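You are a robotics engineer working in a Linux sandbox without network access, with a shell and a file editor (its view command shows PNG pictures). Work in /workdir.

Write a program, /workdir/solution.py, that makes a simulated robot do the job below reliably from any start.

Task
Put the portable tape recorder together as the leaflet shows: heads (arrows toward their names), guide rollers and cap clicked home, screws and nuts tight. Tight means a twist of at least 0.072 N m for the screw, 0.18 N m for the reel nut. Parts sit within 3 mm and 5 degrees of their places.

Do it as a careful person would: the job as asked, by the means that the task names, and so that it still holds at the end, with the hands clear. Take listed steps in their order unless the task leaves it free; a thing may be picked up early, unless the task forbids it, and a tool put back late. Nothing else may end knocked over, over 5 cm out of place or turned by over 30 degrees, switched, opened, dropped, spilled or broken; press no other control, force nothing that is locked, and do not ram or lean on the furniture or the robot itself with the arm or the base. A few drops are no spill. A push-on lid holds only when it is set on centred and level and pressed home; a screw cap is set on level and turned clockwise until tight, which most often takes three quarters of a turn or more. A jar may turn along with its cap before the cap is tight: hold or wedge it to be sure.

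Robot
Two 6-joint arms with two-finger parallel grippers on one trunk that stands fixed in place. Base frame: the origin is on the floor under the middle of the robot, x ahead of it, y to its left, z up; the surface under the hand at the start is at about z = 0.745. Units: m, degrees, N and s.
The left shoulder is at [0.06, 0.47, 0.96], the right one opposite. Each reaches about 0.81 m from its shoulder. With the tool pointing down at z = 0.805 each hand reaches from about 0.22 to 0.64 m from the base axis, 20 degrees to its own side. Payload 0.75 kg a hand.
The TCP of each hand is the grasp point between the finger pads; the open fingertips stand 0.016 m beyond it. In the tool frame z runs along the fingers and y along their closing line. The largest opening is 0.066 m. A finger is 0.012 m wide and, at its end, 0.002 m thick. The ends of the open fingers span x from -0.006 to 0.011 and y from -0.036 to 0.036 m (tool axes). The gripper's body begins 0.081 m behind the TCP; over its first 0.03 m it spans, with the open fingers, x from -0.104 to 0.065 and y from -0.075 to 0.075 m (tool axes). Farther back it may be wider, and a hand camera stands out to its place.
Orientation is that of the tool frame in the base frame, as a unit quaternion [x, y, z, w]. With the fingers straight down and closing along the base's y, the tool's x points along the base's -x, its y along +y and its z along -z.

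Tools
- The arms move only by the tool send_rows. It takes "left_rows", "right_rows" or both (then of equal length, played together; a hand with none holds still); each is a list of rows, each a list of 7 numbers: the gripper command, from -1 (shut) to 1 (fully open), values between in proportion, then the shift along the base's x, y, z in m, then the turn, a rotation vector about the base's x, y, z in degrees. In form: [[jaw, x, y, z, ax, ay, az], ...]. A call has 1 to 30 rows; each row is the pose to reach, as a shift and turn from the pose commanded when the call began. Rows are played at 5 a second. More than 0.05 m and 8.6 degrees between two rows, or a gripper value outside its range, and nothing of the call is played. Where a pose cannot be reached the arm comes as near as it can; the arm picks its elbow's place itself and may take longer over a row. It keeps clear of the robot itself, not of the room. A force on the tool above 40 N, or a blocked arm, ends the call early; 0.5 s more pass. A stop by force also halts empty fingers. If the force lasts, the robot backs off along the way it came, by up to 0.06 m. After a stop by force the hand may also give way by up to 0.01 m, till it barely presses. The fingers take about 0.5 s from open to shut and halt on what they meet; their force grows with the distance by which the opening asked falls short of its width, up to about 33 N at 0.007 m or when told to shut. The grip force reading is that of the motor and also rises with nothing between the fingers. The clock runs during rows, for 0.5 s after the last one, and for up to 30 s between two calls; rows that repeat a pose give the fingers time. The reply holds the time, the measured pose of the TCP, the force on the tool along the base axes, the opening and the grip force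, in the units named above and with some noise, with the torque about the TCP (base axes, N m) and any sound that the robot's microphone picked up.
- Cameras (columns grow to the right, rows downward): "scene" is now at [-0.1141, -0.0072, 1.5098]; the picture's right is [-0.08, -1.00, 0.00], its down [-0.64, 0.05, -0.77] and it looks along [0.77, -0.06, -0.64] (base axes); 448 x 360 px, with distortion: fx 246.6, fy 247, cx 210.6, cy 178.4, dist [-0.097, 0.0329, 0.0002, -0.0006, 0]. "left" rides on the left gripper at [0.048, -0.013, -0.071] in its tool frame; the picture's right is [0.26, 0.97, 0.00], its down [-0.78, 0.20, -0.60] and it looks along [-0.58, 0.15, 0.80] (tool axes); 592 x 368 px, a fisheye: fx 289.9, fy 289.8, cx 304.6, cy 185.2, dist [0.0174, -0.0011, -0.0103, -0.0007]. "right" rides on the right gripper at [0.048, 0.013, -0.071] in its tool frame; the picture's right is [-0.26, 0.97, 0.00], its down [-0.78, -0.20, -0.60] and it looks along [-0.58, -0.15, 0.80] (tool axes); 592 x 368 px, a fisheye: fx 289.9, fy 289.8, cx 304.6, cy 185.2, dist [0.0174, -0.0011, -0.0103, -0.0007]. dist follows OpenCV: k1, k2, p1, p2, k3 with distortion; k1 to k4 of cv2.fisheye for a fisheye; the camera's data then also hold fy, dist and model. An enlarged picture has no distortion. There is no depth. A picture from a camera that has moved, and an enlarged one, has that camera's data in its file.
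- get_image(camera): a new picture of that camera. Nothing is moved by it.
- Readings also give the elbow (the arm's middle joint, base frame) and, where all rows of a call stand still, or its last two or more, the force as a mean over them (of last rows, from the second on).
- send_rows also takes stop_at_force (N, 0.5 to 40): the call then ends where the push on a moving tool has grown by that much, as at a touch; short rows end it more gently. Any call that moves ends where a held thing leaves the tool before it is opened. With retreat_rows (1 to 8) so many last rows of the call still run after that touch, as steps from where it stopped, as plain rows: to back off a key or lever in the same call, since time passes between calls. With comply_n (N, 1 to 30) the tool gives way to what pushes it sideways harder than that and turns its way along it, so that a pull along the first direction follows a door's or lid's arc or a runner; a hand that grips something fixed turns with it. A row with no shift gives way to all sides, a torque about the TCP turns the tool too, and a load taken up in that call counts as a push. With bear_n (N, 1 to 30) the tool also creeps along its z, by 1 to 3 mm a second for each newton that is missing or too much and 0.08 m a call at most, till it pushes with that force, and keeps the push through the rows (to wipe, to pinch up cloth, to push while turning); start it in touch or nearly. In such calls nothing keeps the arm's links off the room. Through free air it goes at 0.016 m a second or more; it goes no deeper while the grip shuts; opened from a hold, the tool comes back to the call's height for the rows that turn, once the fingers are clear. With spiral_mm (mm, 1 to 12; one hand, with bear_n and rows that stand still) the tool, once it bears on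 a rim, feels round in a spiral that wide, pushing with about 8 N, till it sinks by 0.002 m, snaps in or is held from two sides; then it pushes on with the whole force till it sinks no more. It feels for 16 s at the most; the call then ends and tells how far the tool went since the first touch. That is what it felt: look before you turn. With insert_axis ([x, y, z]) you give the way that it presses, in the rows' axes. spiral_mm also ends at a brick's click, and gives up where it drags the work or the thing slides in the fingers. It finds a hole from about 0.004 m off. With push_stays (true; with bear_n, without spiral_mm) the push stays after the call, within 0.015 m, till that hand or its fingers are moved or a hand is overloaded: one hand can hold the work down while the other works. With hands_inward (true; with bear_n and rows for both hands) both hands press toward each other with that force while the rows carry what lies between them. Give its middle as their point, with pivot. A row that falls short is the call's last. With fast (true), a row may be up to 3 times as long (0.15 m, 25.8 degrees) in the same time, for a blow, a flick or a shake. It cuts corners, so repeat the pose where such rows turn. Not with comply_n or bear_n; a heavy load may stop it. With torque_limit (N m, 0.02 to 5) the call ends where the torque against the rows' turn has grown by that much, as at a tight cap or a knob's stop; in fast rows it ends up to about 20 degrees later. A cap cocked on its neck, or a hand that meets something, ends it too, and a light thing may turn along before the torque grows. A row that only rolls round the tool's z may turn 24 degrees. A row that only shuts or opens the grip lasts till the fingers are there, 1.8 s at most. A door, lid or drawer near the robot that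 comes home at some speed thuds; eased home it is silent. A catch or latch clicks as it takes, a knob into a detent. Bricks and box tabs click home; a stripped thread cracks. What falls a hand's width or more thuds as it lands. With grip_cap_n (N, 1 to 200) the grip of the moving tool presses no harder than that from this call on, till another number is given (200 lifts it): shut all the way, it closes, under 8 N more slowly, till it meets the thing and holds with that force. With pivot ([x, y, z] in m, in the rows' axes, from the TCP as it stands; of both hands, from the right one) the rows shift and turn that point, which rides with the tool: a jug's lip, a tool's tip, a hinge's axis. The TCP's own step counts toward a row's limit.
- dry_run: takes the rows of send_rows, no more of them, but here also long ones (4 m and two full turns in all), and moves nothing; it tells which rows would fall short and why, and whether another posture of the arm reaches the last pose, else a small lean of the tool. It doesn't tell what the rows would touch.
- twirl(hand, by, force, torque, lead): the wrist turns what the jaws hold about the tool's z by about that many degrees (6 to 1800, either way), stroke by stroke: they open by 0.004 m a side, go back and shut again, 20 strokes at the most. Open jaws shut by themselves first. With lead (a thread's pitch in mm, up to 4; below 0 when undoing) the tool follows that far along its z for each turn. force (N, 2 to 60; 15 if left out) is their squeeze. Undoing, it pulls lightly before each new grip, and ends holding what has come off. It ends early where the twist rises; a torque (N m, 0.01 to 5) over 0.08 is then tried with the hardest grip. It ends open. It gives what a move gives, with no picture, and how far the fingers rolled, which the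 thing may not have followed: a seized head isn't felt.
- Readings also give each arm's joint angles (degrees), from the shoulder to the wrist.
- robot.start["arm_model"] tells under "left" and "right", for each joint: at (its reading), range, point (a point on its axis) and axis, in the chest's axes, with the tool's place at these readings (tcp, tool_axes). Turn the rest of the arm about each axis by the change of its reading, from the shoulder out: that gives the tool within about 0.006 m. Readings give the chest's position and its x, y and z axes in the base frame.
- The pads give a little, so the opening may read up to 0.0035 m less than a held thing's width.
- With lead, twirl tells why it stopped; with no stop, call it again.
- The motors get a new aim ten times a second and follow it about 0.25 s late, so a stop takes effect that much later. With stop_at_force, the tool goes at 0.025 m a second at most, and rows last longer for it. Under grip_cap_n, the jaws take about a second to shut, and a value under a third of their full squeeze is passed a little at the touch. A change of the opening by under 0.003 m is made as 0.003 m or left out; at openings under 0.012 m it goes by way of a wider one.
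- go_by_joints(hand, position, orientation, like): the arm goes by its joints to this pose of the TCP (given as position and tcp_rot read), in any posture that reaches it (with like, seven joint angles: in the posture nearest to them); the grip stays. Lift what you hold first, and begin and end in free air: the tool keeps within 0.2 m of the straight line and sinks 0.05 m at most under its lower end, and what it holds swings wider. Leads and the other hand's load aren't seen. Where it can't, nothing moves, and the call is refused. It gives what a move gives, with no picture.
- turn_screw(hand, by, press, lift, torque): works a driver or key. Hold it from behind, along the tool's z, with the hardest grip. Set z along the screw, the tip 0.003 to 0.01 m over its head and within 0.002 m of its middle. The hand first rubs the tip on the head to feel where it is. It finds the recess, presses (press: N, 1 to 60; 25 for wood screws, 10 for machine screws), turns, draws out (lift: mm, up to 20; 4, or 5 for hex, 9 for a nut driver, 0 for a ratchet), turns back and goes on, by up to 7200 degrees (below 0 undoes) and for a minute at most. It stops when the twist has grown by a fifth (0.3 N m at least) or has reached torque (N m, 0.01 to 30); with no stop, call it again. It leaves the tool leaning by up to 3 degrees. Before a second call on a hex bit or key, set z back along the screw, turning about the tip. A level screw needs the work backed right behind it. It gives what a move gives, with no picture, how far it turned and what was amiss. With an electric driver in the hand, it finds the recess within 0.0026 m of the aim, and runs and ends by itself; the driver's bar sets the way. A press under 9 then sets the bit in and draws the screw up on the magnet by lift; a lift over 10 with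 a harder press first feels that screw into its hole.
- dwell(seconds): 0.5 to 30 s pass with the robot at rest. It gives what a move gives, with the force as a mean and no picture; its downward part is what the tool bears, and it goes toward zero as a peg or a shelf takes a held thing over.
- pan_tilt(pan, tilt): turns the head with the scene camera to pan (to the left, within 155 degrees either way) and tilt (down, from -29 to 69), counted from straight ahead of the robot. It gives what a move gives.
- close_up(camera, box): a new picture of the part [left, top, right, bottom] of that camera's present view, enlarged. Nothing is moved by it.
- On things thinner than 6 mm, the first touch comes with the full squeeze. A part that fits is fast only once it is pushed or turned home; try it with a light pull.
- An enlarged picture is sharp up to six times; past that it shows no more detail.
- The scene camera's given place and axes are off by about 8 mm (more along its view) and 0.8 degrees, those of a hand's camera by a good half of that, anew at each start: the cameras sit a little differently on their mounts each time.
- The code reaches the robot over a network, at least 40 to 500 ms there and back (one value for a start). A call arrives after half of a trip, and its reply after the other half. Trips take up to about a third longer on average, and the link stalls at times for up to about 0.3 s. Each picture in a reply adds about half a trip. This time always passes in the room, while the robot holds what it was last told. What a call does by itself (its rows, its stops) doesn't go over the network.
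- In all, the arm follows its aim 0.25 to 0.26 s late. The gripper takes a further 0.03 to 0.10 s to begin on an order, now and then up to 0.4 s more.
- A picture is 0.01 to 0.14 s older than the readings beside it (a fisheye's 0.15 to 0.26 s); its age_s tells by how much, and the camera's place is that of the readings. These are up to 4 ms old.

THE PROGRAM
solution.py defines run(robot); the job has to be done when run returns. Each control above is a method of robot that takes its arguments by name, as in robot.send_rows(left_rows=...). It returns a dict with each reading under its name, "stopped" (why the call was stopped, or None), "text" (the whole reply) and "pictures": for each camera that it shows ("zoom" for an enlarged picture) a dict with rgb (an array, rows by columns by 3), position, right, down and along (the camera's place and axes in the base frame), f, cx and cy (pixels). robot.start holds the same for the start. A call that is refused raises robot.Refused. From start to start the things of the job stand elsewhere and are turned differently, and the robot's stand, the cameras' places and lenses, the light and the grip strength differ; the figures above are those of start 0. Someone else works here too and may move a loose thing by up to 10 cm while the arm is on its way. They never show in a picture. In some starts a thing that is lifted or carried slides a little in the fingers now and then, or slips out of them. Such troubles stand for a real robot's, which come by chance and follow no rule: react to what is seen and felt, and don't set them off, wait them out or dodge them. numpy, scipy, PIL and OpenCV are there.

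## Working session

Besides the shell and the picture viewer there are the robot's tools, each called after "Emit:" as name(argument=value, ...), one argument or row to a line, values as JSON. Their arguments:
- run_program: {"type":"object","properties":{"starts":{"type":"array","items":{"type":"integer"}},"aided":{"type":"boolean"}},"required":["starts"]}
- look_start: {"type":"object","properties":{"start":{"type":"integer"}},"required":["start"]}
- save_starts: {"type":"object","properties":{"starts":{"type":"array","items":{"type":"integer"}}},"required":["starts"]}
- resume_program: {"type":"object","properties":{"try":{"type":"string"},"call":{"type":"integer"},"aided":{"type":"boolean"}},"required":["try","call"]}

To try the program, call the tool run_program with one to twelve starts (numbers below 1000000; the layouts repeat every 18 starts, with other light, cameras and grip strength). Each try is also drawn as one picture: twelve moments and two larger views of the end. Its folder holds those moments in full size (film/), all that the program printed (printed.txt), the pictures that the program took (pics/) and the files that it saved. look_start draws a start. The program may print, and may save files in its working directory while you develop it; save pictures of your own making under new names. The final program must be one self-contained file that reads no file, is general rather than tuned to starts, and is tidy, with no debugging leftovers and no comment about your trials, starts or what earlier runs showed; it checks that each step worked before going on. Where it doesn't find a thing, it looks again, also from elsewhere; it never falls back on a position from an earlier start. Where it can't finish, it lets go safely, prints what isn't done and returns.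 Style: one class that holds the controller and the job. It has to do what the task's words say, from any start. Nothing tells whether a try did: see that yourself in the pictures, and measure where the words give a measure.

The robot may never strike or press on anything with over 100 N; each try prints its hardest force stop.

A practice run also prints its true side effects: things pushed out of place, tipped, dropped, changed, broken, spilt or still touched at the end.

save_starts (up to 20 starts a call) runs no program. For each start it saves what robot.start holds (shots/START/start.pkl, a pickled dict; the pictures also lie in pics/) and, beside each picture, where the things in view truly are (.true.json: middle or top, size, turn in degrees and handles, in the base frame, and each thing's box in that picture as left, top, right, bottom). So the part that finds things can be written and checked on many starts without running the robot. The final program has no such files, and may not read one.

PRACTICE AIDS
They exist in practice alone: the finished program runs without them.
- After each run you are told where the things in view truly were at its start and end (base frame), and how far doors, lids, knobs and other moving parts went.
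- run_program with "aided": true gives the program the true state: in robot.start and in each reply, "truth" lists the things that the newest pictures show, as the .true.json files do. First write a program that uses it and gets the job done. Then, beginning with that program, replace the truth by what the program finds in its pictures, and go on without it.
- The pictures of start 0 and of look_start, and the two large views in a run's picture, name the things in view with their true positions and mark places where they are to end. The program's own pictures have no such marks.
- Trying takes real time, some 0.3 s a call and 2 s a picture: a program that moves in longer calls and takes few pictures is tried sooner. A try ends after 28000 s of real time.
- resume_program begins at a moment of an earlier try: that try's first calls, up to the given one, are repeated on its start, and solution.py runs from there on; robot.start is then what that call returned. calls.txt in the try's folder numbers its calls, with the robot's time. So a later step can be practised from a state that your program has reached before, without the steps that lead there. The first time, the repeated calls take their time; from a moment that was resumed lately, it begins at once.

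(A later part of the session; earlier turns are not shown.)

```bash
cd /workdir/dev/src; sed -n 92,312p e_robot.py
```

```text
        return placed(lumps(RECORDER.shape), self.recorder()) + [
            body for thing in self.things if not any(thing is other for other in without)
            for body in placed(lumps(thing.kind.shape), self.pose_of(thing))]

    def landmarks(self):
        """The round parts that are home, and the shape of the recorder with them in its own frame."""
        things = [thing for thing in self.things if thing.done and thing.kind.period < 360]
        return things, RECORDER.shape + [each for thing in things for each in placed(thing.kind.shape, thing.seat.pose)
                                         if each.facing is None]

    def thing_on(self, seat):
        return next((thing for thing in self.things if thing.seat is seat), None)

    def pose_of(self, thing):
        if thing.done:
            return self.recorder() @ thing.seat.pose @ turn("z", yaw_of(thing.pose))
        return self.recorder() @ thing.pose if thing.seat else thing.pose

    def reliefs(self, *without):
        return reliefs_of(self.floor, self.scenery(*without))

    # ---- moving

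    def play(self, paths, fast=False):
        """Plays paths of poses as rows, for one hand or both; tells why the robot stopped early, if it did."""
        rows = {}
        for hand, poses in paths.items():
            poses, base = np.array(poses), tool_at(hand, self.arms[hand].aim)
            turns = np.degrees(rotvec(poses[:, :3, :3] @ base[:3, :3].T))
            jaws = np.full(len(poses), self.arms[hand].jaw)
            rows[hand + "_rows"] = np.c_[jaws, poses[:, :3, 3] - base[:3, 3], turns].round(7).tolist()
        self.reply = reply = self.robot.send_rows(**rows, fast=fast)
        self.snapped |= "snap" in reply["text"]
        for hand, poses in paths.items():
            arm = self.arms[hand]
            arm.aim, arm.parked = joints_for(hand, poses[-1]), False
            if reply["stopped"] or "out of reach" in reply["text"]:
                arm.aim = self.joints(hand) + arm.lag.mean(0)
                self.swing_to(hand, arm.aim)
        return reply["stopped"]

    def send(self, hand, aims, gap=None, fast=False):
        """Takes an arm through joint aims, after setting the fingers if asked."""
        arm = self.arms[hand]
        ends = tool_at(hand, np.array([arm.aim, *aims]))
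        steps = [pose for start, end in zip(ends, ends[1:]) for pose in line(start, end, 48, 25 if fast else 8.4)]
        if gap is not None:
            steps, arm.jaw = [ends[0]] + steps, float(np.clip(gap / 33 - 1, -1, 1))
        for first in range(0, len(steps), 30):
            if stopped := self.play({hand: steps[first:first + 30]}, fast):
                return stopped
        return None

    def swing_to(self, hand, aim):
        """Gives an arm a new aim by its joints, whatever it was told before, if the robot finds a way there."""
        pose = tool_at(hand, aim)
        with suppress(self.robot.Refused):
            self.reply = self.robot.go_by_joints(
                hand=hand, position=pose[:3, 3].tolist(), orientation=Rotation.from_matrix(pose[:3, :3]).as_quat().tolist(),
                like=np.insert(np.degrees(aim) * READ_SIGNS[hand], 2, 0).tolist())
            self.arms[hand].aim = aim

    def follow(self, hand, tools, gap=None, pushes=0, fast=False):
        """Takes the tool through true poses, allowing for the joints' sag and friction, and pushing down (N) if asked."""
        arm, before, aims = self.arms[hand], self.joints(hand), []
        unflexed = np.array(tools) @ inv(nudged(np.eye(4), self.errors[FLEX]))
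        wanted = joints_for(hand, unflexed, SAFE_REACH) - self.errors[OFFSETS[hand]]
        for joints, push in zip(wanted, np.broadcast_to(pushes, len(wanted))):
            moves = (abs(joints - before) > np.radians(0.12)) & (push < 6)
            arm.rising, before = np.where(moves, joints > before, arm.rising), np.where(moves, joints, before)
            aims.append(joints + np.where(arm.rising, arm.lag[1], arm.lag[0]) - jacobian(hand, joints)[2] * push / STIFFNESS)
        return self.send(hand, aims, gap, fast)

    def glide(self, hand, tools, gap=None, fast=False):
        """Follows poses through free air."""
        stopped = self.follow(hand, tools, gap, fast=fast)
        if stopped:
            raise Mishap(stopped)
        self.learn_lag(hand)

    def touching(self, hand):
        return self.reply[hand + "_ft_force"][2] > 5.5

    def learn_lag(self, hand):
        """Notes how far the joints rest behind their aims. Only the shoulder's lag is learnt for each direction apart."""
        if not self.touching(hand):
            arm = self.arms[hand]
            change = arm.aim - self.joints(hand) - np.where(arm.rising, arm.lag[1], arm.lag[0])
            arm.lag += change
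            arm.lag[int(not arm.rising[1]), 1] -= change[1]
            arm.lag = arm.lag.clip(LAG - LAG_RANGE, LAG + LAG_RANGE)

    def nudge(self, hand, goal):
        """A small, slow step toward a pose. The large joints turn back only for a good reason; the wrist makes up for them."""
        arm, tool = self.arms[hand], self.tool(hand)
        gain, tip = jacobian(hand, self.joints(hand)), (tool @ TIP)[:3, 3]
        gain[:3] += np.cross(gain[3:].T, tip - tool[:3, 3]).T
        miss = np.r_[(goal @ TIP)[:3, 3] - tip, rotvec(goal[:3, :3] @ tool[:3, :3].T)]
        weights, large, options = np.array([1000, 1000, 800, 50, 50, 30]), np.arange(6) < 3, []
        for flips in np.ndindex(2, 2, 2, 1, 1, 1):
            rising = arm.rising ^ np.bool_(flips)
            found = lsq_linear(np.vstack([gain * weights[:, None], 40 * np.eye(6)]), np.r_[miss * weights, np.zeros(6)],
                               (np.where(large & rising, 0, -1), np.where(large & ~rising, 0, 1)), "bvls")
            options.append((found.cost + 0.3 * sum(flips), found.x))
        step = 0.9 * min(options, key=lambda option: option[0])[1]
        back = (abs(step) > np.radians(0.03)) & ((step > 0) != arm.rising)
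        arm.rising = arm.rising ^ back
        step += 0.7 * back * np.sign(step) * PLAY
        stopped = self.send(hand, [arm.aim + step])
        if stopped:
            raise Mishap(stopped)

    def tip_miss(self, hand, goal):
        return ((self.tool(hand) - goal) @ TIP)[:3, 3] / MM

    def creep(self, hand, goal, within, tries=6):
        """Nudges the fingertips to within so many millimetres of a pose, but no lower than what they meet."""
        for _ in range(tries):
            miss = self.tip_miss(hand, goal)
            blocked = max(miss[2], 0) * self.touching(hand)
            if np.hypot(*miss[:2]) < within and abs(miss[2] - blocked) < max(1.5 * within, 1.2):
                return True
            self.nudge(hand, shift(z=blocked) @ goal)
        return False

    def settle(self, hand, goal, within, pace=12, gap=None):
        """Brings the fingertips down to a pose, as exactly as asked if friction allows."""
        for _ in range(2):
            step = apart(self.tool(hand), goal)
            if np.linalg.norm(step[:3]) > 4.5 * MM or np.linalg.norm(step[3:]) > np.radians(1.5) or gap:
                above = shift(z=1.5) @ goal
                detour = [shift(z=5) @ above] if self.tool(hand)[2, 3] < above[2, 3] + MM else []
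                self.glide(hand, line(self.tool(hand), (detour + [above])[0], pace) + [above] * len(detour), gap)
            there, gap = self.creep(hand, goal, within), None
            self.learn_lag(hand)
            if there:
                break
        if np.linalg.norm(self.tip_miss(hand, goal)) > 12:
            raise Mishap("the hand is held up")

    def travel(self, hand, goal, gap=None, alone=True):
        """Up, across and down to a pose, clear of everything on the way."""
        if alone:
            self.park(HANDS[hand == "left"])
        here = self.tool(hand)
        first, last = joints_for(hand, here), joints_for(hand, goal)
        count = int(max(np.linalg.norm(goal[:3, 3] - here[:3, 3]) / 0.04, np.degrees(np.linalg.norm(last - first)) / 9)) + 2
        shares = np.linspace(0, 1, count + 1)
        shares = 0.5 * shares + 0.25 * (1 - np.cos(np.pi * shares))
        path = tool_at(hand, first + shares[:, None] * (last - first))
        path[:, :3, 3] = here[:3, 3] + shares[:, None] * (goal[:3, 3] - here[:3, 3])
        points = np.vstack(hand_points(50) + ((carry(self.held.pose, footprint(self.held.kind)),) if self.held else ()))
        fine = np.array([[nudged(a, share * apart(a, b)) for share in np.linspace(0, 1, 6)] for a, b in zip(path, path[1:])])
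        rise = (22 - headroom(self.reliefs(self.held)[2], fine.reshape(-1, 4, 4), points)).reshape(count, -1) * MM
        needed = np.where(rise > 0, fine[..., 2, 3] + rise, 0).max(1)
        rows_away = abs(np.arange(count + 1)[:, None] - np.arange(count) - 0.5)
        path[:, 2, 3] = np.maximum(path[:, 2, 3], (needed - 0.025 * np.maximum(rows_away - 2.5, 0)).max(1))
        self.glide(hand, line(here, path[0], 25) + list(path[1:]) + line(path[-1], goal, 20), gap)

    def park(self, hand):
        """Takes an arm out of the other's way and out of the head camera's view."""
        arm, goal = self.arms[hand], joints_for(hand, LEAN_BACK[hand])
        if not arm.parked:
            here = self.tool(hand)
            if here[2, 3] < 0.98:
                self.follow(hand, line(here, frame(origin=(0, 0, 1 - here[2, 3])) @ here, 40))
            self.swing_to(hand, goal)
            if abs(self.joints(hand) - goal).max() > 0.15:
                self.send(hand, np.linspace(arm.aim, goal, 21)[1:])
                self.swing_to(hand, goal)
            arm.lag, arm.parked = LAG.copy(), True

    def lift(self, hand, by):
        self.glide(hand, line(self.tool(hand), shift(z=by) @ self.tool(hand), 7))

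    def grip(self, hand, gap):
        self.send(hand, [], gap)

    # ---- looking with a hand's camera

    def look(self, hand, box=(140, 0, 470, 330)):
        """A view from a resting hand. What the arm's flex was elsewhere is forgotten as it moves on."""
        self.send(hand, [self.arms[hand].aim])
        picture = self.robot.close_up(camera=hand, box=list(box))["pictures"]["zoom"]
        step, self.looked_from = apart(self.looked_from, self.tool(hand)), self.tool(hand)
        kept = np.exp(-np.linalg.norm(step[:3]) / 0.12 - np.linalg.norm(step[3:]) / 0.7)
        self.errors[FLEX] *= kept
        self.doubt[FLEX] *= kept
        self.doubt[:, FLEX] *= kept
        self.doubt[FLEX, FLEX] += (1 - kept ** 2) * FLEX_SPREAD
        self.doubt[PLACE, PLACE] += spread((0.1, 0.1, 0), (0, 0, 0.02))
        view = make_view(picture, np.eye(4))
        view.hand = hand
        return self.restated(view)

    def paint(self, view, camera, on_deck=False):
        mat = mat_tint(view)
        if mat is not None:
            self.mats[camera] = mat
        add_paints(view, self.mats[camera], silhouette(view, placed(DECK_TOP, self.recorder())) if on_deck else None)

    def restated(self, view, *without):
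        """The view with the camera's pose as now believed, and with all that can hide things from it but those given."""
        tool = self.tool(view.hand)
        view.pose = tool @ self.mount(view.hand)
        view.screens = placed(fingers_shape(self.gap(view.hand), 75, 1), tool)
        for thing in self.things:
            if not any(thing is other for other in without):
                if thing is self.held:
                    view.screens += placed(lumps(thing.kind.shape), tool @ thing.pose)
                elif thing.seat:
                    view.screens += placed(lumps(thing.kind.shape), self.pose_of(thing))
        return view

    def observe(self, view, shape, predict, least):
        """Corrects the errors' estimate by where a shape, predicted from them in the camera's frame, shows in a view.
        Where it shows poorly, the estimate may be worse than thought, or the recorder may have been pushed."""
        guess, pushed, best = predict(self.errors), np.zeros((36, 36)), None
        gain = np.array([apart(guess, predict(self.errors + step)) for step in 1e-5 * np.eye(36)]).T / 1e-5
        pushed[PLACE, PLACE] = spread((8, 8, 0), (0, 0, 2.5))
        for doubt, needed in ((self.doubt, 0), (2 * self.doubt, 0), (self.doubt + pushed, 0.7)):
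```

```bash
cd /workdir/dev/src; cat a_geom.py; cat ../harness.py; cat ../exp9.py; cat ../full.py
```

```text
"""Assembles the portable tape recorder with two arms, guided by models fitted to the cameras' pictures.

Poses are 4 x 4 matrices in metres. Shapes are written in millimetres, angles in degrees; joint angles are radians.
"""
import itertools
from collections import Counter
from contextlib import suppress
from types import SimpleNamespace

import cv2
import numpy as np
from scipy import fft
from scipy.optimize import lsq_linear
from scipy.spatial import ConvexHull
from scipy.spatial.transform import Rotation

MM = 1e-3
TABLE = 0.745
DECK = 69.5 * MM
TRUNK_FRONT, TRUNK_TOP = 0.183, 0.865
SIDE_TABLE = ((24, 0.865), (120, 0.95))  # millimetres past the table's right edge, and the height to keep above there
MAP_CORNER, MAP_SIZE = np.array([0.1, -0.75]), (850, 1500)
HANDS = ("left", "right")


# ---------------------------------------------------------------- poses

def frame(axes=np.eye(3), origin=(0, 0, 0)):
    pose = np.eye(4)
    pose[:3, :3], pose[:3, 3] = axes, origin
    return pose


def shift(x=0, y=0, z=0):
    """A translation in millimetres."""
    return frame(origin=np.array([x, y, z], float) * MM)


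def turn(axis, degrees):
    """Rotations about "x", "y" or "z", one for each angle given."""
    angle = np.radians(degrees)
    i, j = {"x": (1, 2), "y": (2, 0), "z": (0, 1)}[axis]
    pose = np.broadcast_to(np.eye(4), np.shape(angle) + (4, 4)).copy()
    pose[..., i, i] = pose[..., j, j] = np.cos(angle)
    pose[..., j, i], pose[..., i, j] = np.sin(angle), -np.sin(angle)
    return pose


def inv(pose):
    return np.linalg.inv(pose)


def carry(pose, points):
    return np.asarray(points) @ pose[:3, :3].T + pose[:3, 3]


def unit(vectors):
    vectors = np.asarray(vectors, float)
    return vectors / np.maximum(np.linalg.norm(vectors, axis=-1, keepdims=True), 1e-12)


def rotvec(axes):
    return Rotation.from_matrix(axes).as_rotvec()


def nudged(pose, step):
    """The pose after a shift and a turn (six numbers) in its own frame."""
    return pose @ frame(Rotation.from_rotvec(step[3:]).as_matrix(), step[:3])


def apart(pose, other):
    """The step that nudges one pose into the other."""
    between = inv(pose) @ other
    return np.r_[between[:3, 3], rotvec(between[:3, :3])]


def spread(millimetres, degrees):
    """The covariance of a step."""
    return np.diag(np.r_[np.ones(3) * millimetres * MM, np.radians(np.ones(3) * degrees)] ** 2)


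def seen_from(pose, covariance):
    """A covariance of steps in one frame, restated in the frame in which that one has the given pose."""
    lever = np.zeros((6, 6))
    lever[:3, :3] = lever[3:, 3:] = pose[:3, :3]
    lever[:3, 3:] = np.cross(pose[:3, 3], pose[:3, :3].T).T
    return lever @ covariance @ lever.T


def yaw_of(pose):
    return np.degrees(np.arctan2(pose[..., 1, 0], pose[..., 0, 0]))


def tilt_of(pose):
    return np.degrees(np.arccos(np.clip(pose[..., 2, 2], -1, 1)))


def wrapped(degrees, period=360):
    return (degrees + period / 2) % period - period / 2


def righted(pose):
    """The pose with its z turned straight up the shortest way."""
    axis = unit(np.cross(pose[:3, 2], (0, 0, 1))) * np.radians(tilt_of(pose))
    return frame(Rotation.from_rotvec(axis).as_matrix() @ pose[:3, :3], pose[:3, 3])


def swung(pose, centre, degrees):
    """The pose turned about the vertical through a point."""
    return frame(origin=centre) @ turn("z", degrees) @ frame(origin=-np.asarray(centre)) @ pose


def leaning(azimuth, tilt):
    """A tool that points down and leans toward the azimuth; with a positive tilt its camera is underneath."""
    return turn("z", azimuth) @ turn("y", 180 - np.asarray(tilt))


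# ---------------------------------------------------------------- arms

SHOULDER = {"left": np.array([0.06, 0.47, 0.96]), "right": np.array([0.06, -0.47, 0.96])}
UPPER_ARM, FOREARM, WRIST = np.hypot(0.3, 0.06), 0.3, 0.1998
ELBOW_SET, SAFE_REACH = np.arctan2(0.06, 0.3), 0.601


def tool_at(hand, joints):
    """Forward kinematics: waist, shoulder, elbow, forearm roll, wrist pitch, wrist roll."""
    waist, shoulder, elbow, roll, pitch, spin = np.degrees(joints).T
    base = turn("z", waist)
    upper = base @ turn("y", shoulder + np.degrees(ELBOW_SET))
    fore = base @ turn("y", shoulder + elbow)
    tool = fore @ turn("z", roll) @ turn("y", pitch) @ turn("z", spin)
    links = UPPER_ARM * upper[..., :3, 2] + FOREARM * fore[..., :3, 2] + WRIST * tool[..., :3, 2]
    tool[..., :3, 3] = SHOULDER[hand] + links
    return tool


def wrist_of(hand, tool):
    return tool[..., :3, 3] - WRIST * tool[..., :3, 2] - SHOULDER[hand]


def joints_for(hand, tool, reach=UPPER_ARM + FOREARM - 1e-5):
    """Inverse kinematics with the elbow up and the wrist no farther from the shoulder than `reach`."""
    wrist = wrist_of(hand, tool)
    far = np.linalg.norm(wrist, axis=-1).clip(0.05, reach)
    waist = np.arctan2(wrist[..., 1], wrist[..., 0])
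    slope = np.arctan2(np.hypot(wrist[..., 0], wrist[..., 1]), wrist[..., 2])
    upper = slope - np.arccos((UPPER_ARM ** 2 + far ** 2 - FOREARM ** 2) / (2 * UPPER_ARM * far))
    fore = slope + np.arccos((FOREARM ** 2 + far ** 2 - UPPER_ARM ** 2) / (2 * FOREARM * far))
    rest = turn("y", -np.degrees(fore)) @ turn("z", -np.degrees(waist)) @ tool
    return np.stack([waist, upper - ELBOW_SET, fore - upper + ELBOW_SET, np.arctan2(rest[..., 1, 2], rest[..., 0, 2]),
                     np.arccos(rest[..., 2, 2].clip(-1, 1)), np.arctan2(rest[..., 2, 1], -rest[..., 2, 0])], -1)


def ramp(value, easy, limit):
    """A cost that grows from 0 at the easy value to 1 at the limit and is infinite past it."""
    share = np.maximum((value - easy) / (limit - easy), 0)
    return np.where(share > 1, np.inf, share ** 2)


def strain(hand, tool):
    """How awkward tool poses are for an arm; infinite where it cannot take them."""
    wrist = wrist_of(hand, tool)
    _, shoulder, _, roll, pitch, spin = np.moveaxis(np.degrees(joints_for(hand, tool)), -1, 0)
    return (2 * ramp(np.linalg.norm(wrist, axis=-1), 0.55, 0.598) + ramp(np.hypot(wrist[..., 0], wrist[..., 1]), 0.28, 0.19)
            + ramp(wrist[..., 0], 0.1, 0.0) + ramp(abs(roll), 40, 150) + ramp(pitch, 40, 15) + ramp(pitch, 90, 106)
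            + ramp(abs(spin), 60, 166) / 2 + ramp(shoulder, 65, 69))
"""dev only: logging wrappers round the program"""
import os,traceback,builtins,resource
from dbg import *
START=int(os.getcwd().split('start')[-1]) if 'start' in os.getcwd() else -1
F=open('log.txt','w') if START>=0 else sys.stdout
CALLS=[];N=[0];A=[None];FITS=[];VIEW=[None];LIMIT=dict(time=9e9,mishaps=99);MIS=[];TRUTH=[[]]
class Enough(Exception): pass
def say(*a):
    t=A[0].reply.get('time_s',0) if A[0] else 0
    print('%6.0f'%t,*[round(float(x),2) if isinstance(x,(float,np.floating)) else x.round(1) if isinstance(x,np.ndarray) and abs(x).max()>1 else x for x in a],file=F,flush=True)
def mmdeg(s): return (np.array(s)*[1e3,1e3,1e3,57.3,57.3,57.3]).round(1)
def save(im,tag):
    N[0]+=1;n=f'v{N[0]:03d}_{tag}.jpg'.replace(' ','_');cv2.imwrite(n,im[...,::-1],[1,85]);return n
def wrap(name,before=None,after=None,cls=None):
    cls=cls or main.Assembler;f=getattr(cls,name)
    def g(*a,**k):
        c=before(*a,**k) if before else None
        r=f(*a,**k)
        if after: after(c,r,*a,**k)
        return r
    setattr(cls,name,g)
def flush():
    v=VIEW[0]
    if v is not None: save(v.im,getattr(v,'hand','head'));VIEW[0]=None
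def keep(v,s,**k):
    pickle.dump(dict(jpg=cv2.imencode('.jpg',v.rgb[...,::-1],[1,98,cv2.IMWRITE_JPEG_SAMPLING_FACTOR,cv2.IMWRITE_JPEG_SAMPLING_FACTOR_444])[1],f=v.f,cx=v.centre[0],cy=v.centre[1],pose=v.pose,mats=s.mats,truth=TRUTH[0],things=[(t.name,t.pose,t.seat and SEATS_ID[id(t.seat)]+1,t is s.held,t.done) for t in s.things],**k),open('v%03d.pkl'%(N[0]+1),'wb'))
SEATS_ID={id(x):i for i,x in enumerate(SEATS)}
def _look(c,v,s,*a,**k):
    flush();v.im=(np.sqrt(v.rgb/255)*255).astype(np.uint8);VIEW[0]=v;say('look',v.hand,'-> v%03d'%(N[0]+1));del FITS[:]
    keep(v,s,tool=s.tool(v.hand),gap=s.gap(v.hand),rec=s.recorder())
def _over(c,v,s):
    flush();v.im=(np.sqrt(v.rgb/255)*255).astype(np.uint8);say('overview',v.size,'-> v%03d'%(N[0]+1));keep(v,s,err=s.head_error);N[0]+=1;v.n=N[0]
def _spot(c,r,s,v): say('  spot',FITS[-1][0].score,r[:3,3]*1e3,yaw_of(r));draw(v,RECORDER.shape,r,v.im)
def _list(c,r,s,v,first):
    for t in s.things:
        draw(v,t.kind.shape,s.pose_of(t),v.im,(0,255,0) if t.seat else (255,0,0));cv2.putText(v.im,t.name[:6],tuple(np.int32(pixels(v,s.pose_of(t)[:3,3])+(15,-15)).tolist()),0,.6,(255,255,0),2)
    cv2.imwrite('v%03d_head.jpg'%v.n,v.im[...,::-1]);cv2.imwrite('v%03d_floor.png'%v.n,np.uint8(np.dstack([(s.reliefs()[0]-TABLE).clip(0,.08)*3000,(s.floor>TABLE+MM)*128,s.bare*90]))[::-2,::-2])
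    say('SURVEY',len(s.things),'rec',s.recorder()[:3,3]*1e3,yaw_of(s.recorder()),'err',np.degrees(s.errors[0:6]),np.degrees(s.errors[12:18]),mmdeg(s.errors[30:]),'cpu',time.process_time(),'MB',resource.getrusage(0).ru_maxrss//1000)
def _things(c,r,v,wanted,height,*a): say('  things',height,' '.join(f'{n[:2]+n[-3:]}:{f.merit:.2f}' for n,f in r))
_fit=main.fit
def fit_(view,shape,guess,cov,keep=4):
    t=time.process_time();r=_fit(view,shape,guess,cov,keep);FITS.append((r,mmdeg(apart(guess,r.pose)),time.process_time()-t));return r
main.fit=fit_
def _n(*a,**k): return len(FITS)
def _obs(c,r,s,view,shape,predict,least):
    f,d,t=max(FITS[c:],key=lambda f:f[0].score);say('  rec' if len(shape)>5 else '  fingers',r,' '.join('%.2f'%f[0].score for f in FITS[c:]),f.points,d)
    draw(view,shape,view.pose@predict(s.errors),VIEW[0].im,(255,0,0) if r else (255,0,255),9)
_sr=main.Assembler.sight_resting
def sight_resting(s,view,thing):
    c,n=thing.pose.copy(),len(FITS)
    try: r=_sr(s,view,thing);return r
    except Mishap: r='NO';raise
    finally:
        fs=[f[0] for f in FITS[n:] if hasattr(f[0],'colour')];f=min(fs,key=lambda f:np.linalg.norm(f.pose[:3,3]-thing.pose[:3,3])) if r!='NO' else max(fs,key=lambda f:f.colour+.8*f.score)
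        say('  rest',thing.name,r,f.colour,f.score,'moved',(carry(f.pose,thing.kind.middle)-carry(c,thing.kind.middle))*1e3,'at',carry(f.pose,thing.kind.middle)*1e3,'tilt',tilt_of(f.pose));draw(view,thing.kind.shape,f.pose,view.im,(0,255,0),9)
def _held0(s,view,*a): return s.held.pose.copy(),len(FITS)
def _held(c,r,s,view,*a):
    h=s.held;g=h.kind.holds[0][:3,3];c,n=c
    say('  held',' '.join('%.2f'%f[0].score for f in FITS[n:]),'grip at',carry(h.pose,g)*1e3,'slid',(carry(h.pose,g)-carry(c,g))*1e3,np.degrees(rotvec(h.pose[:3,:3]@c[:3,:3].T)).round(1),'gap',s.gap(view.hand));draw(view,h.kind.shape,s.tool(view.hand)@h.pose,view.im,(0,255,0),9)
def _send0(s,hand,*a,**k):
    if s.reply['time_s']>LIMIT['time']: raise Enough
    return s.arms[hand].aim.copy(),s.joints(hand)
def _send(c,r,s,hand,aims,*a,**k):
    CALLS.append(dict(hand=hand,aim0=c[0],q0=c[1],aim=aims[-1] if len(aims) else c[0],n=len(aims),q=s.joints(hand),lead=s.arms[hand].rising.copy(),F=s.reply[hand+'_ft_force'],M=s.reply[hand+'_moment'],t=s.reply['time_s'],w=s.gap(hand),stopped=r,caller=[sys._getframe(i).f_code.co_name for i in range(2,7)]))
    if r: say('  !!',r[:130],CALLS[-1]['caller'])
def _settle0(s,*a,**k): return len(CALLS)
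def _settle(c,r,s,hand,goal,within,*a,**k): say('  settle',len(CALLS)-c,'calls, miss',s.tip_miss(hand,goal).round(1),'of',within,'Fz',s.reply[hand+'_ft_force'][2])
def _take0(s,thing,leg): say('TAKE',thing.name,leg.hand,'lean',leg.lean,'cost',leg.cost,'rise',leg.rise,'last',leg.last,'end',leg.end[:3,3]*1e3,round(yaw_of(leg.end)),round(tilt_of(leg.end)),'tilts',round(180-tilt_of(leg.start@leg.hold@leaning(0,leg.lean))),round(180-tilt_of(leg.end@leg.hold@leaning(0,leg.lean))),'cpu',time.process_time())
def _grip0(s,hand,gap):
    if gap==0 and VIEW[0] is not None and len(FITS)==1 and not hasattr(FITS[0][0],'colour') and s.leg: say('  second',FITS[0][0].score,FITS[0][1]);draw(VIEW[0],THINGS[s.leg.name].shape,FITS[0][0].pose,VIEW[0].im,(0,255,0),9)
def _grip(c,r,s,hand,gap,**k): say('  grip',gap,'->',s.gap(hand),s.reply[hand+'_gripper_force'])
CUR=[None]
def off(s,hand):
    P=inv(s.recorder())@s.tool(hand)@(s.held.pose if s.held else TIP);return (P[:3,3]-CUR[0].pose[:3,3])*1e3,round(float(tilt_of(P)),1)
def _follow(c,r,s,hand,tools,gap=None,pushes=0,fast=False):
    who=sys._getframe(2).f_code.co_name
    if who in('slide','press','press_in','swing','set_home'): say('   ',who,len(tools),'push',round(float(np.max(pushes))),*off(s,hand),'F',np.round(s.reply[hand+'_ft_force']))
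    if who=='tighten':
        t=s.tool(hand);say('    wind %.3f %.3f'%(s.twist_on(hand,CUR[0]),np.dot(s.reply[hand+'_moment'],-t[:3,2])),'lag',np.degrees(s.arms[hand].aim-s.joints(hand)).round(2),'gap',s.gap(hand),'h',s.height_of(s.thing_on(CUR[0])),'F',np.round(s.reply[hand+'_ft_force']))
def _creep0(s,hand,goal,*a): return len(CALLS),s.tip_miss(hand,goal).round(1)
def _creep(c,r,s,hand,goal,*a):
    if sys._getframe(2).f_code.co_name!='settle': say('    creep',r,len(CALLS)-c[0],*c[1],'|',*off(s,hand),'F',np.round(s.reply[hand+'_ft_force']))
def _measure(c,r,s,view,t):
    f=min(FITS[c:],key=lambda f:np.linalg.norm(f[0].pose-s.pose_of(t)))[0] if r else max(FITS[c:],key=lambda f:f[0].score)[0];rec=[x for x in TRUTH[0] if 'tape' in x['name']]
    near=[x for x in TRUTH[0] if x['name']==t.name and np.linalg.norm(np.array(x['centre'])-(s.recorder()@t.seat.pose)[:3,3])<.05]
    say('  MEASURE',t.name,r,f.score,((t.pose-t.seat.pose)[:3,3]*1e3).round(1),'yaw',yaw_of(t.pose),'tilt',tilt_of(t.pose),'truth',[(round((x['centre'][2]-TABLE-DECK-t.seat.pose[2,3]-t.kind.middle[2])*1e3,1),float(wrapped(x['yaw']-rec[0]['yaw'])) if rec else None,x.get('tilt')) for x in near])
    draw(view,t.kind.shape,f.pose,view.im,(0,255,0) if r else (255,0,255),9)
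def _adv0(s,seat): CUR[0]=seat;say('=====',seat.name,SEATS_ID[id(seat)],'finish' if s.thing_on(seat) else 'insert');dump(s)
def _stroke(c,r,s,t,pose,pen): say('STROKE',r.hand,r.by,'cost',r.cost,'tilt',180-tilt_of(pose@r.grasp))
def tell(*a):
    say('MISHAP' if sys.exc_info()[0] else 'PRINT',*a);builtins.print(*a)
    if sys.exc_info()[0]:
        say('   in',[f.name for f in traceback.extract_tb(sys.exc_info()[2]) if f.name!='g'] if sys.exc_info()[0] is Mishap else traceback.format_exc());MIS.append(a[0].split(':')[0])
        if MIS.count(MIS[-1])>=LIMIT['mishaps']: raise Enough
def _side(c,r,view,pose): say('  SIDE',r,'was',round(yaw_of(pose)),'truth',[x['yaw'] for x in TRUTH[0] if x['name']=='head cover'])
def _play0(s,paths,*a): return {h:s.tool(h) for h in paths}
def _play(c,r,s,paths,*a):
    if len(paths)>1: say('TOW',r,*[x for h in paths for x in(h,((s.tool(h)-c[h])[:3,3]*1e3).round(1),'of',((paths[h][-1]-paths[h][0])[:3,3]*1e3).round(),np.round(s.reply[h+'_ft_force']),s.gap(h))])
def _berth(c,r,s): say('BERTH',r[:3,3]*1e3,yaw_of(r))
def install():
    wrap('play',_play0,_play);wrap('berth',None,_berth)
    wrap('closed_side',None,_side,main)
    main.Assembler.sight_resting=sight_resting;main.print=tell;wrap('find_things',None,_things,main)
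    for n,b,a in (('look',None,_look),('overview',None,_over),('spot_recorder',None,_spot),('list_things',None,_list),('observe',_n,_obs),('sight_held',_held0,_held),('send',_send0,_send),('settle',_settle0,_settle),('take',_take0,None),('grip',_grip0,_grip),('follow',None,_follow),('creep',_creep0,_creep),('measure',_n,_measure),('advance',_adv0,None),('plan_stroke',None,_stroke)): wrap(n,b,a)
class Counting:
    def __init__(s,robot): s.r=robot;s.n=0;s.start=robot.start;s.Refused=getattr(robot,'Refused',KeyError)
    def __getattr__(s,name):
        f=getattr(s.r,name)
        def g(**k):
            try: r=f(**k)
            except s.Refused as e: say('  REFUSED',name,str(e)[:200]);raise
            s.n+=1
            if r.get('truth') and r.get('pictures'): TRUTH[0]=r['truth']
            if name in('send_rows','go_by_joints'):
                extra=[l[:170] for l in r.get('text','').split('\n') if l and not l.startswith(('time_s','left_','right_','chest','head pan','left joints allow','right joints allow','stopped in','stops so far','truth'))]
                if extra: say('  ##',s.n,extra)
            return r
        return g
def dump(s):
    d={k:v for k,v in s.__dict__.items() if k not in('robot','floor','bare','reply','things','held','offered')};d['bare']=cv2.imencode('.png',np.uint8(s.bare))[1];d['floor']=cv2.imencode('.png',np.uint8(((s.floor-TABLE)*1e3).round().clip(0,255)))[1]
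    d['things']=[dict(t.__dict__,kind=None,seat=t.seat and SEATS_ID[id(t.seat)]+1) for t in s.things]
    pickle.dump(d,open('state%04d.pkl'%s.robot.n,'wb'));say('state at call',s.robot.n)
def restore(s,path):
    d=pickle.load(open(path,'rb'));s.__dict__.update(d);s.bare=cv2.imdecode(d['bare'],0)>0;s.floor=np.float32(cv2.imdecode(d['floor'],0)*MM+TABLE);s.held=s.offered=None
    if hasattr(s,'robot'): s.robot.n=int(path[-8:-4])
    s.things=[SimpleNamespace(**dict(t,kind=THINGS[t['name']],seat=t['seat'] and SEATS[t['seat']-1])) for t in d['things']]
def guarded(job):
    def run(robot):
        install();robot=Counting(robot);s=A[0]=main.Assembler(robot)
        try: job(s)
        except Enough: say('ENOUGH')
        except Exception: say('CRASH',traceback.format_exc())
        flush();pickle.dump(CALLS,open('calls.pkl','wb'));say('END',sum(t.done for t in s.things),'done; mishaps',len(MIS),'cpu',time.process_time(),'MB',resource.getrusage(0).ru_maxrss//1000)
    return run
def only(indices): main.LEAFLET=[x for x in ([s for s in step if SEATS_ID[id(s)] in indices] for step in LEAFLET) if x]
from harness import *
def job(s):
    LIMIT.update(time=620,mishaps=4)
    if START%18 not in (4,10): only([3,5] if START%18 in (1,9) else [11,13,15] if START%18 in (0,6) else [12,14,16])
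    s.run()
run=guarded(job)
from harness import *
def job(s):
    LIMIT.update(time=4200,mishaps=5);s.run()
run=guarded(job)
```

```bash
cd /workdir/dev/src; cat b_shapes.py
```

```text
# ---------------------------------------------------------------- shapes
# A shape is a list of pieces. A piece has edges to look for (rows of two ends, the normals of the two faces that meet
# there, and whether the edge is sharp), or it is a convex lump that hides things, or a painted patch.

def piece(points, edges=np.zeros((0, 13)), planes=None, paint=None, facing=None):
    return [SimpleNamespace(points=points, edges=edges, planes=planes, paint=paint, facing=facing)]


def disc(radius, x=0, y=0, corners=24):
    angle = np.arange(corners) * 2 * np.pi / corners
    return np.c_[x + radius * np.cos(angle), y + radius * np.sin(angle)]


def oblong(x0, x1, y0, y1):
    return np.array([[x0, y0], [x1, y0], [x1, y1], [x0, y1]], float)


def level(outline, z):
    return np.c_[outline, np.full(len(outline), float(z))] * MM


def lump(points, paint=None):
    return piece(points, planes=np.unique(ConvexHull(points).equations.round(6), axis=0), paint=paint)


def core(radius, z0, z1, paint=None, x=0, y=0):
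    """The inside of a turned body: it hides and is painted, but has no edges of its own."""
    ring = disc(radius - 0.1, x, y, 32 if radius > 20 else 16)
    return lump(np.vstack([level(ring, z0), level(ring, z1)]), paint)


def mark(outline, z, paint=None):
    """A closed line on a face that looks up."""
    ring = level(outline, z)
    up = np.tile((0., 0., 1.), (len(ring), 1))
    return piece(ring, np.c_[ring, np.roll(ring, -1, 0), up, up, up[:, 2]], paint=paint, facing=up[0])


def loft(low, high, paint=None, rims=(True, True), creases=True):
    """The convex body between two level rings of corners that run anticlockwise."""
    next_low, next_high, one = np.roll(low, -1, 0), np.roll(high, -1, 0), np.ones((len(low), 1))
    side = unit(np.cross(next_low - low, high - low))
    before = np.roll(side, 1, 0)
    edges = [np.c_[low, high, side, before, creases & ((side * before).sum(1) < 0.8)]]
    if rims[0]:
        edges.append(np.c_[low, next_low, side, one * (0, 0, -1), one * creases])
    if rims[1]:
        edges.append(np.c_[high, next_high, side, one * (0, 0, 1), one * creases])
    body = lump(np.vstack([low, high]), paint)
    body[0].edges = np.vstack(edges)
    return body


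def prism(outline, z0, z1, paint=None, **options):
    return loft(level(outline, z0), level(outline, z1), paint, **options)


def lathe(profile, x=0, y=0):
    """The edges of a turned surface. Its profile (radius, z) has the material on its left; its ends are not edges."""
    profile = np.array(profile, float)
    corners = int(np.clip(12 * np.sqrt(profile[:, 0].max()), 20, 96))
    angle, one = (np.arange(corners) + 0.5) * 2 * np.pi / corners, np.ones((corners, 1))
    steps = unit(np.diff(profile, axis=0))
    faces = [np.c_[dz * np.cos(angle), dz * np.sin(angle), -dr * one] for dr, dz in steps]
    rings = [level(disc(radius, x, y, corners), z) for radius, z in profile]
    edges = [np.c_[rings[i], np.roll(rings[i], -1, 0), faces[i - 1], faces[i], one] for i in range(1, len(steps))]
    edges += [np.c_[rings[i], rings[i + 1], faces[i], np.roll(faces[i], 1, 0), 0 * one]
              for i in range(len(steps)) if steps[i, 1] > 0.1]
    return piece(np.vstack(rings), np.vstack(edges))


def placed(shape, pose):
    axes, moved = pose[:3, :3], []
    for old in shape:
        edges, planes = old.edges, old.planes
        edges = np.c_[carry(pose, edges[:, :3]), carry(pose, edges[:, 3:6]),
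                      edges[:, 6:9] @ axes.T, edges[:, 9:12] @ axes.T, edges[:, 12]]
        if planes is not None:
            normals = planes[:, :3] @ axes.T
            planes = np.c_[normals, planes[:, 3] - normals @ pose[:3, 3]]
        moved += piece(carry(pose, old.points), edges, planes, old.paint, None if old.facing is None else axes @ old.facing)
    return moved


def lumps(shape):
    return [each for each in shape if each.planes is not None]


def corners_of(shape):
    return np.vstack([each.points for each in lumps(shape)])


def barrel(radius, z0, z1):
    return [(0, z0), (radius - 0.8, z0), (radius, z0 + 0.8), (radius, z1 - 0.8), (radius - 0.8, z1)]


def bore(radius, top):
    return [(radius + 0.8, top), (radius, top - 0.8), (radius, top - 5)]


def pin(radius, z0, z1, x, y):
    return (lathe([(radius, z0), (radius, z1 - 1), (radius - 1, z1), (0, z1)], x, y)
            + core(radius, z0, z1 - 0.9, None, x, y))


def head_shape(paint):
    half = np.array([(1.5, -8.8), (4, -8.5), (6.4, -7.6), (8.3, -6), (9, -3.3), (9, 8.8)])
    plan = np.r_[half, half[::-1] * (-1, 1)]
    body = prism(plan, 0.5, 18.4, paint) + mark(0.94 * plan, 19) + prism(oblong(-2, 2, -9.2, -8), 5.5, 13.5)
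    peg = lathe([(0, -7.8), (2, -7.8), (4, -5.9), (3.8, 0)]) + core(3.87, -6.2, 0, "white") + core(2, -7.7, -6, "white")
    return body + peg + mark([(0, -7.1), (5.2, 2), (-5.2, 2)], 19.2, "red")


def cover_shape():
    holes = mark(disc(3.15, -64), 34) + mark(disc(3.15, 64), 34)
    walls = prism(oblong(-75, -72, -16.5, 16.5), 0, 34, "dark") + prism(oblong(72, 75, -16.5, 16.5), 0, 34, "dark")
    for wall in walls:
        wall.edges = wall.edges[np.minimum(wall.edges[:, 2], wall.edges[:, 5]) < 30 * MM]
    top = prism(oblong(-75, 75, -16.5, 16.5), 31, 34, "slate", rims=(False, True))
    back = prism(oblong(-75, 75, 14, 16.5), 0, 31, "dark", rims=(True, False))
    return top + walls + back + holes


def reel_shape():
    shape = lathe([(9, 11)] + bore(4.3, 11)) + core(63.5, 9.8, 10.1, "steel") + core(22, 0.1, 10)
    for z in (1.3, 11):
        shape += lathe([(55, z - 1.3), (63.5, z - 1.3), (63.5, z), (55, z)])
    outer, inner = np.radians(np.linspace(15.75, 104.25, 12)), np.radians(np.linspace(91.5, 28.5, 8))
    window = mark(np.r_[np.c_[np.cos(outer), np.sin(outer)] * 55, np.c_[np.cos(inner), np.sin(inner)] * 21.2], 11, "gap")
    return shape + [each for angle in (0, 120, 240) for each in placed(window, turn("z", angle))]


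def guide_shape():
    profile = barrel(12.5, 0, 18)
    profile[3:3] = [(12.5, 2.1), (10.4, 2.8), (10.4, 15.2), (12.5, 15.9)]
    return (lathe(profile + bore(3.2, 18))
            + core(12.5, 0.9, 2, "white") + core(10.4, 1, 17, "white") + core(12.5, 16, 17.1, "white"))


def screw_shape():
    return (lathe([(0, 0), (1.65, 0), (2.5, 0.85), (2.5, 15), (4.5, 15), (4.5, 19.5), (4, 20), (0, 20)])
            + core(2.5, 0.3, 15, "steel") + core(4.5, 15, 19.6, "steel"))


def pinch_roller_shape():
    return (lathe(barrel(14, 2, 14) + [(8.3, 14), (7.5, 13.2)]) + lathe(barrel(7.5, 13, 16)[2:] + bore(3.3, 16))
            + core(14, 2.5, 13.3, "dark") + core(7.5, 0, 15.1) + mark(disc(7.5), 15.2, "gold") + mark(disc(3.3), 15.2, "dark"))


def recorder_shape():
    """In the recorder's frame: the middle of the deck, x to the right and y to the back."""
    shape = mark(oblong(-148, 148, -103, 103), 0, "deck")
    shape += lump(np.vstack([level(oblong(-150, 150, -105, 105), z) for z in (-69.5, -2.5)]
                            + [level(oblong(-148, 148, -103, 103), 0)]), "dark")
    shape += lump(np.vstack([level(oblong(-50, 115, -117, -105), z) for z in (-46, -22)]))
    shape += prism(oblong(-89, 53, -73, -47), 0, 8, "dark")
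    for side in (-1, 1):
        shape += lathe([(3.9, 0), (3.9, 23.5), (0, 23.5)], 72 * side, 42) + core(3.9, 0, 23.4, None, 72 * side, 42)
        shape += pin(2.6, 23.5, 36.5, 72 * side, 42) + pin(2.92, 0, 17.3, 126 * side, -50)
        shape += mark(disc(2.87, 140.4 * side, 95), 0) + mark(disc(2.87, 140.4 * side, -95), 0)
    shape += pin(2.92, 0, 22, 85, -57) + pin(2.92, 0, 24, 85, -81)
    for x in (-52, -18, 16):
        shape += mark(disc(4.07, x, -60), 8)
    for x in (-82, 46):
        shape += lathe([(6.5, 8), (6.5, 30.7), (0, 30.7)], x, -60) + core(6.5, 8, 30.6, None, x, -60)
        shape += mark(disc(2.45, x, -60), 30.7)
    shape += lump(np.vstack([level(oblong(-70, 34, -93, -81), z) for z in (-1, 0.05)]))
    for x0, x1 in ((-69, -35), (-35, -1.4), (-1.4, 33)):
        shape += mark(oblong(x0, x1, -91.6, -82.1), 0)
    return shape


def finger_rings(gap, side, z, margin=0.0):
    """A finger's cross-section (mm) at a height z of the tool frame; its tip is at z = 16."""
    back = 16 - z
    inner, outer = gap / 2 + 0.094 * back - margin, gap / 2 + 1.57 + 0.443 * back + margin
    return oblong(-2.08 - 0.358 * back - margin, 7.9 + 0.19 * back + margin, *sorted((side * inner, side * outer)))


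def fingers_shape(gap, length=38, margin=0.0):
    return [each for side in (-1, 1) for each in loft(
        level(finger_rings(gap, side, 16 - length, margin), 16 - length),
        level(finger_rings(gap, side, 16, margin), 16 + margin), rims=(False, True), creases=False)]


def hand_points(gap):
    """Points all over the hand in the tool frame: those near the fingertips, and the rest."""
    def rim(ring, z, count):
        return np.vstack([level(np.linspace(a, b, count, endpoint=False), z) for a, b in zip(ring, np.roll(ring, -1, 0))])

    tips = [rim(finger_rings(gap, side, z), z, 2 + (z < 10)) for side in (-1, 1) for z in (16, 12, 8, 3, -3, -10)]
    rest = [rim(finger_rings(gap, side, z), z, 3) for side in (-1, 1) for z in (-20, -32, -44, -56)]
    rest += [rim(oblong(-20, 20, -75, 75), z, 8) for z in (-81, -100)]
    rest += [rim(oblong(46, 65, -22, 22), z, 3) for z in (-73, -92)]
    rest += [rim(oblong(x - 10, x, -22, 22), z, 3) for x, z in ((-95, -96), (-75, -104), (-55, -113), (-104, -117))]
    rest += [rim(oblong(-32, 32, -32, 32), z, 2) for z in (-130, -170, -210)]
    return np.vstack(tips), np.vstack(rest)


# ---------------------------------------------------------------- parts
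# A part's frame lies on its axis, with z up as it is fitted. The fingers take it across `width` at the height `grip`
# and may reach `room` past that. It leads with its end at `lead`, and is the same after a turn by `period`.

def kind(shape, width=0, grip=0, room=6, bite=9, period=10, lead=0, rests=((0, 0),), perches=(), usual=1, sides=(0,),
         offset=0, scale=None):
    corners = corners_of(shape)
    middle = np.array([0, 0, (corners[:, 2].min() + corners[:, 2].max()) / 2])

    def lying(tilt, side):
        pose = turn("y", tilt) @ turn("z", side) @ frame(origin=-middle)
        return frame(origin=(0, 0, -carry(pose, corners)[:, 2].min())) @ pose

    radius = np.linalg.norm(corners - middle, axis=1).max()
    holds = np.array([turn("z", side) @ shift(0, offset, grip) @ turn("z", flip) for side in sides for flip in (0, 180)])
    return SimpleNamespace(shape=shape, width=width, room=room, bite=bite, period=period, lead=lead, holds=holds,
                           rests=[lying(*each) for each in rests], perches=[lying(*each) for each in perches], usual=usual,
                           middle=middle, radius=radius, scale=scale or radius / MM)


UPRIGHT, LYING, INVERTED = (0, 0), (90, 0), (180, 0)
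HEAD = dict(width=18, grip=8.5, room=7, bite=2, period=360, lead=-8, rests=(LYING, (90, 180), (90, -90), INVERTED),
            perches=((90, 90), (116, 0), (116, 180)), usual=2, sides=(0, 90))
KINDS = {
    "erase head": kind(head_shape("dark"), **HEAD),
    "record head": kind(head_shape("silver"), **HEAD),
    "playback head": kind(head_shape("gold"), **HEAD),
    "head cover": kind(cover_shape(), 33, 32, period=360, scale=35),
    "screw": kind(screw_shape(), 9, 17.5, 3.3, rests=((81, 0),), perches=(INVERTED,), scale=7),
    "capstan sleeve": kind(lathe(barrel(7, 0, 20) + bore(3.3, 20)) + core(7, 0.5, 19.1, "gold")
                           + mark(disc(3.3), 19.2, "dark"), 14, 14, perches=(LYING,)),
    "pinch roller": kind(pinch_roller_shape(), 28, 9, perches=(LYING,)),
    "roller cap": kind(lathe(barrel(9, 0, 12) + [(0, 12)]) + core(9, 0.5, 11.3, "blue"), 18, 8, perches=(LYING, INVERTED)),
    "guide roller": kind(guide_shape(), 25, 14, 7, perches=(LYING,)),
    "reel table": kind(lathe(barrel(27, 0, 14) + bore(4.3, 14)) + core(27, 0.5, 13.1, "dark"), 54, 9, 7),
    "empty reel": kind(reel_shape(), 8.5, 9, 7, period=120, sides=(-30, -50, -10), offset=59.25),
    "reel nut": kind(lathe([(0, 5), (13.1, 5), (13.1, 15)] + bore(3.3, 15)) + core(13.1, 5, 14.8, "red")
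                     + core(7, 0, 5, "red"), 26.5, 10.5, 7, perches=(LYING, INVERTED)),
}
CLUTTER = {
    "block": kind(prism(oblong(-100, 100, -18, 18), 0, 10, "gold"), period=180, scale=35),
    "screwdriver": kind(placed(lathe([(3, -115), (3, -10), (12, -10), (16, 50), (15, 85), (0, 90)]) + core(3, -115, -10, "steel")
                               + core(14, -10, 15, "red") + core(16, 15, 75, "dark") + core(15, 75, 90, "red"), turn("y", 90)),
                        period=360, scale=30),
}
THINGS = {**KINDS, **CLUTTER}
RECORDER = kind(recorder_shape(), period=360, scale=120)
DECK_TOP = prism(oblong(-148, 148, -103, 103), -1, 0)
PIN_PAIRS = [(kind(core(3.9, 0, 23.5), 7.8, 13, 7), 72, 42), (kind(core(2.92, 0, 17.3), 5.8, 11, 7), 126, -50)]


def seat(name, x, y, z, mouth, rest=0, task="set", pitch=0, through=None):
    """A part's place in the recorder's frame, the height at which it meets its pin or hole, and how far above its
    place it stops until it is pressed or screwed home."""
    return SimpleNamespace(name=name, pose=shift(x, y, z), clear=mouth - z - KINDS[name].lead, rest=rest, task=task, pitch=pitch,
                           through=through)


LEAFLET = [
    [seat(name, x, -60, 8, 8, 6.5, "click") for name, x in (("erase head", -52), ("record head", -18), ("playback head", 16))],
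    [seat("head cover", -18, -60, 0, 31)],
    [seat("screw", x, -60, 19, 34, 5, "screw", 0.8, "head cover") for x in (-82, 46)],
    [seat("capstan sleeve", 85, -57, 0, 22), seat("pinch roller", 85, -81, 0, 24), seat("roller cap", 85, -81, 16, 24, 4, "click")],
    [seat("guide roller", x, -50, 0, 17.3, 5, "click") for x in (-126, 126)],
    [seat("reel table", x, 42, 0, 36.5) for x in (-72, 72)],
    [seat("empty reel", x, 42, 14, 36.5) for x in (-72, 72)],
    [seat("reel nut", x, 42, 25, 36.5, 5.5, "screw", 1) for x in (-72, 72)],
]
SEATS = [each for step in LEAFLET for each in step]
```

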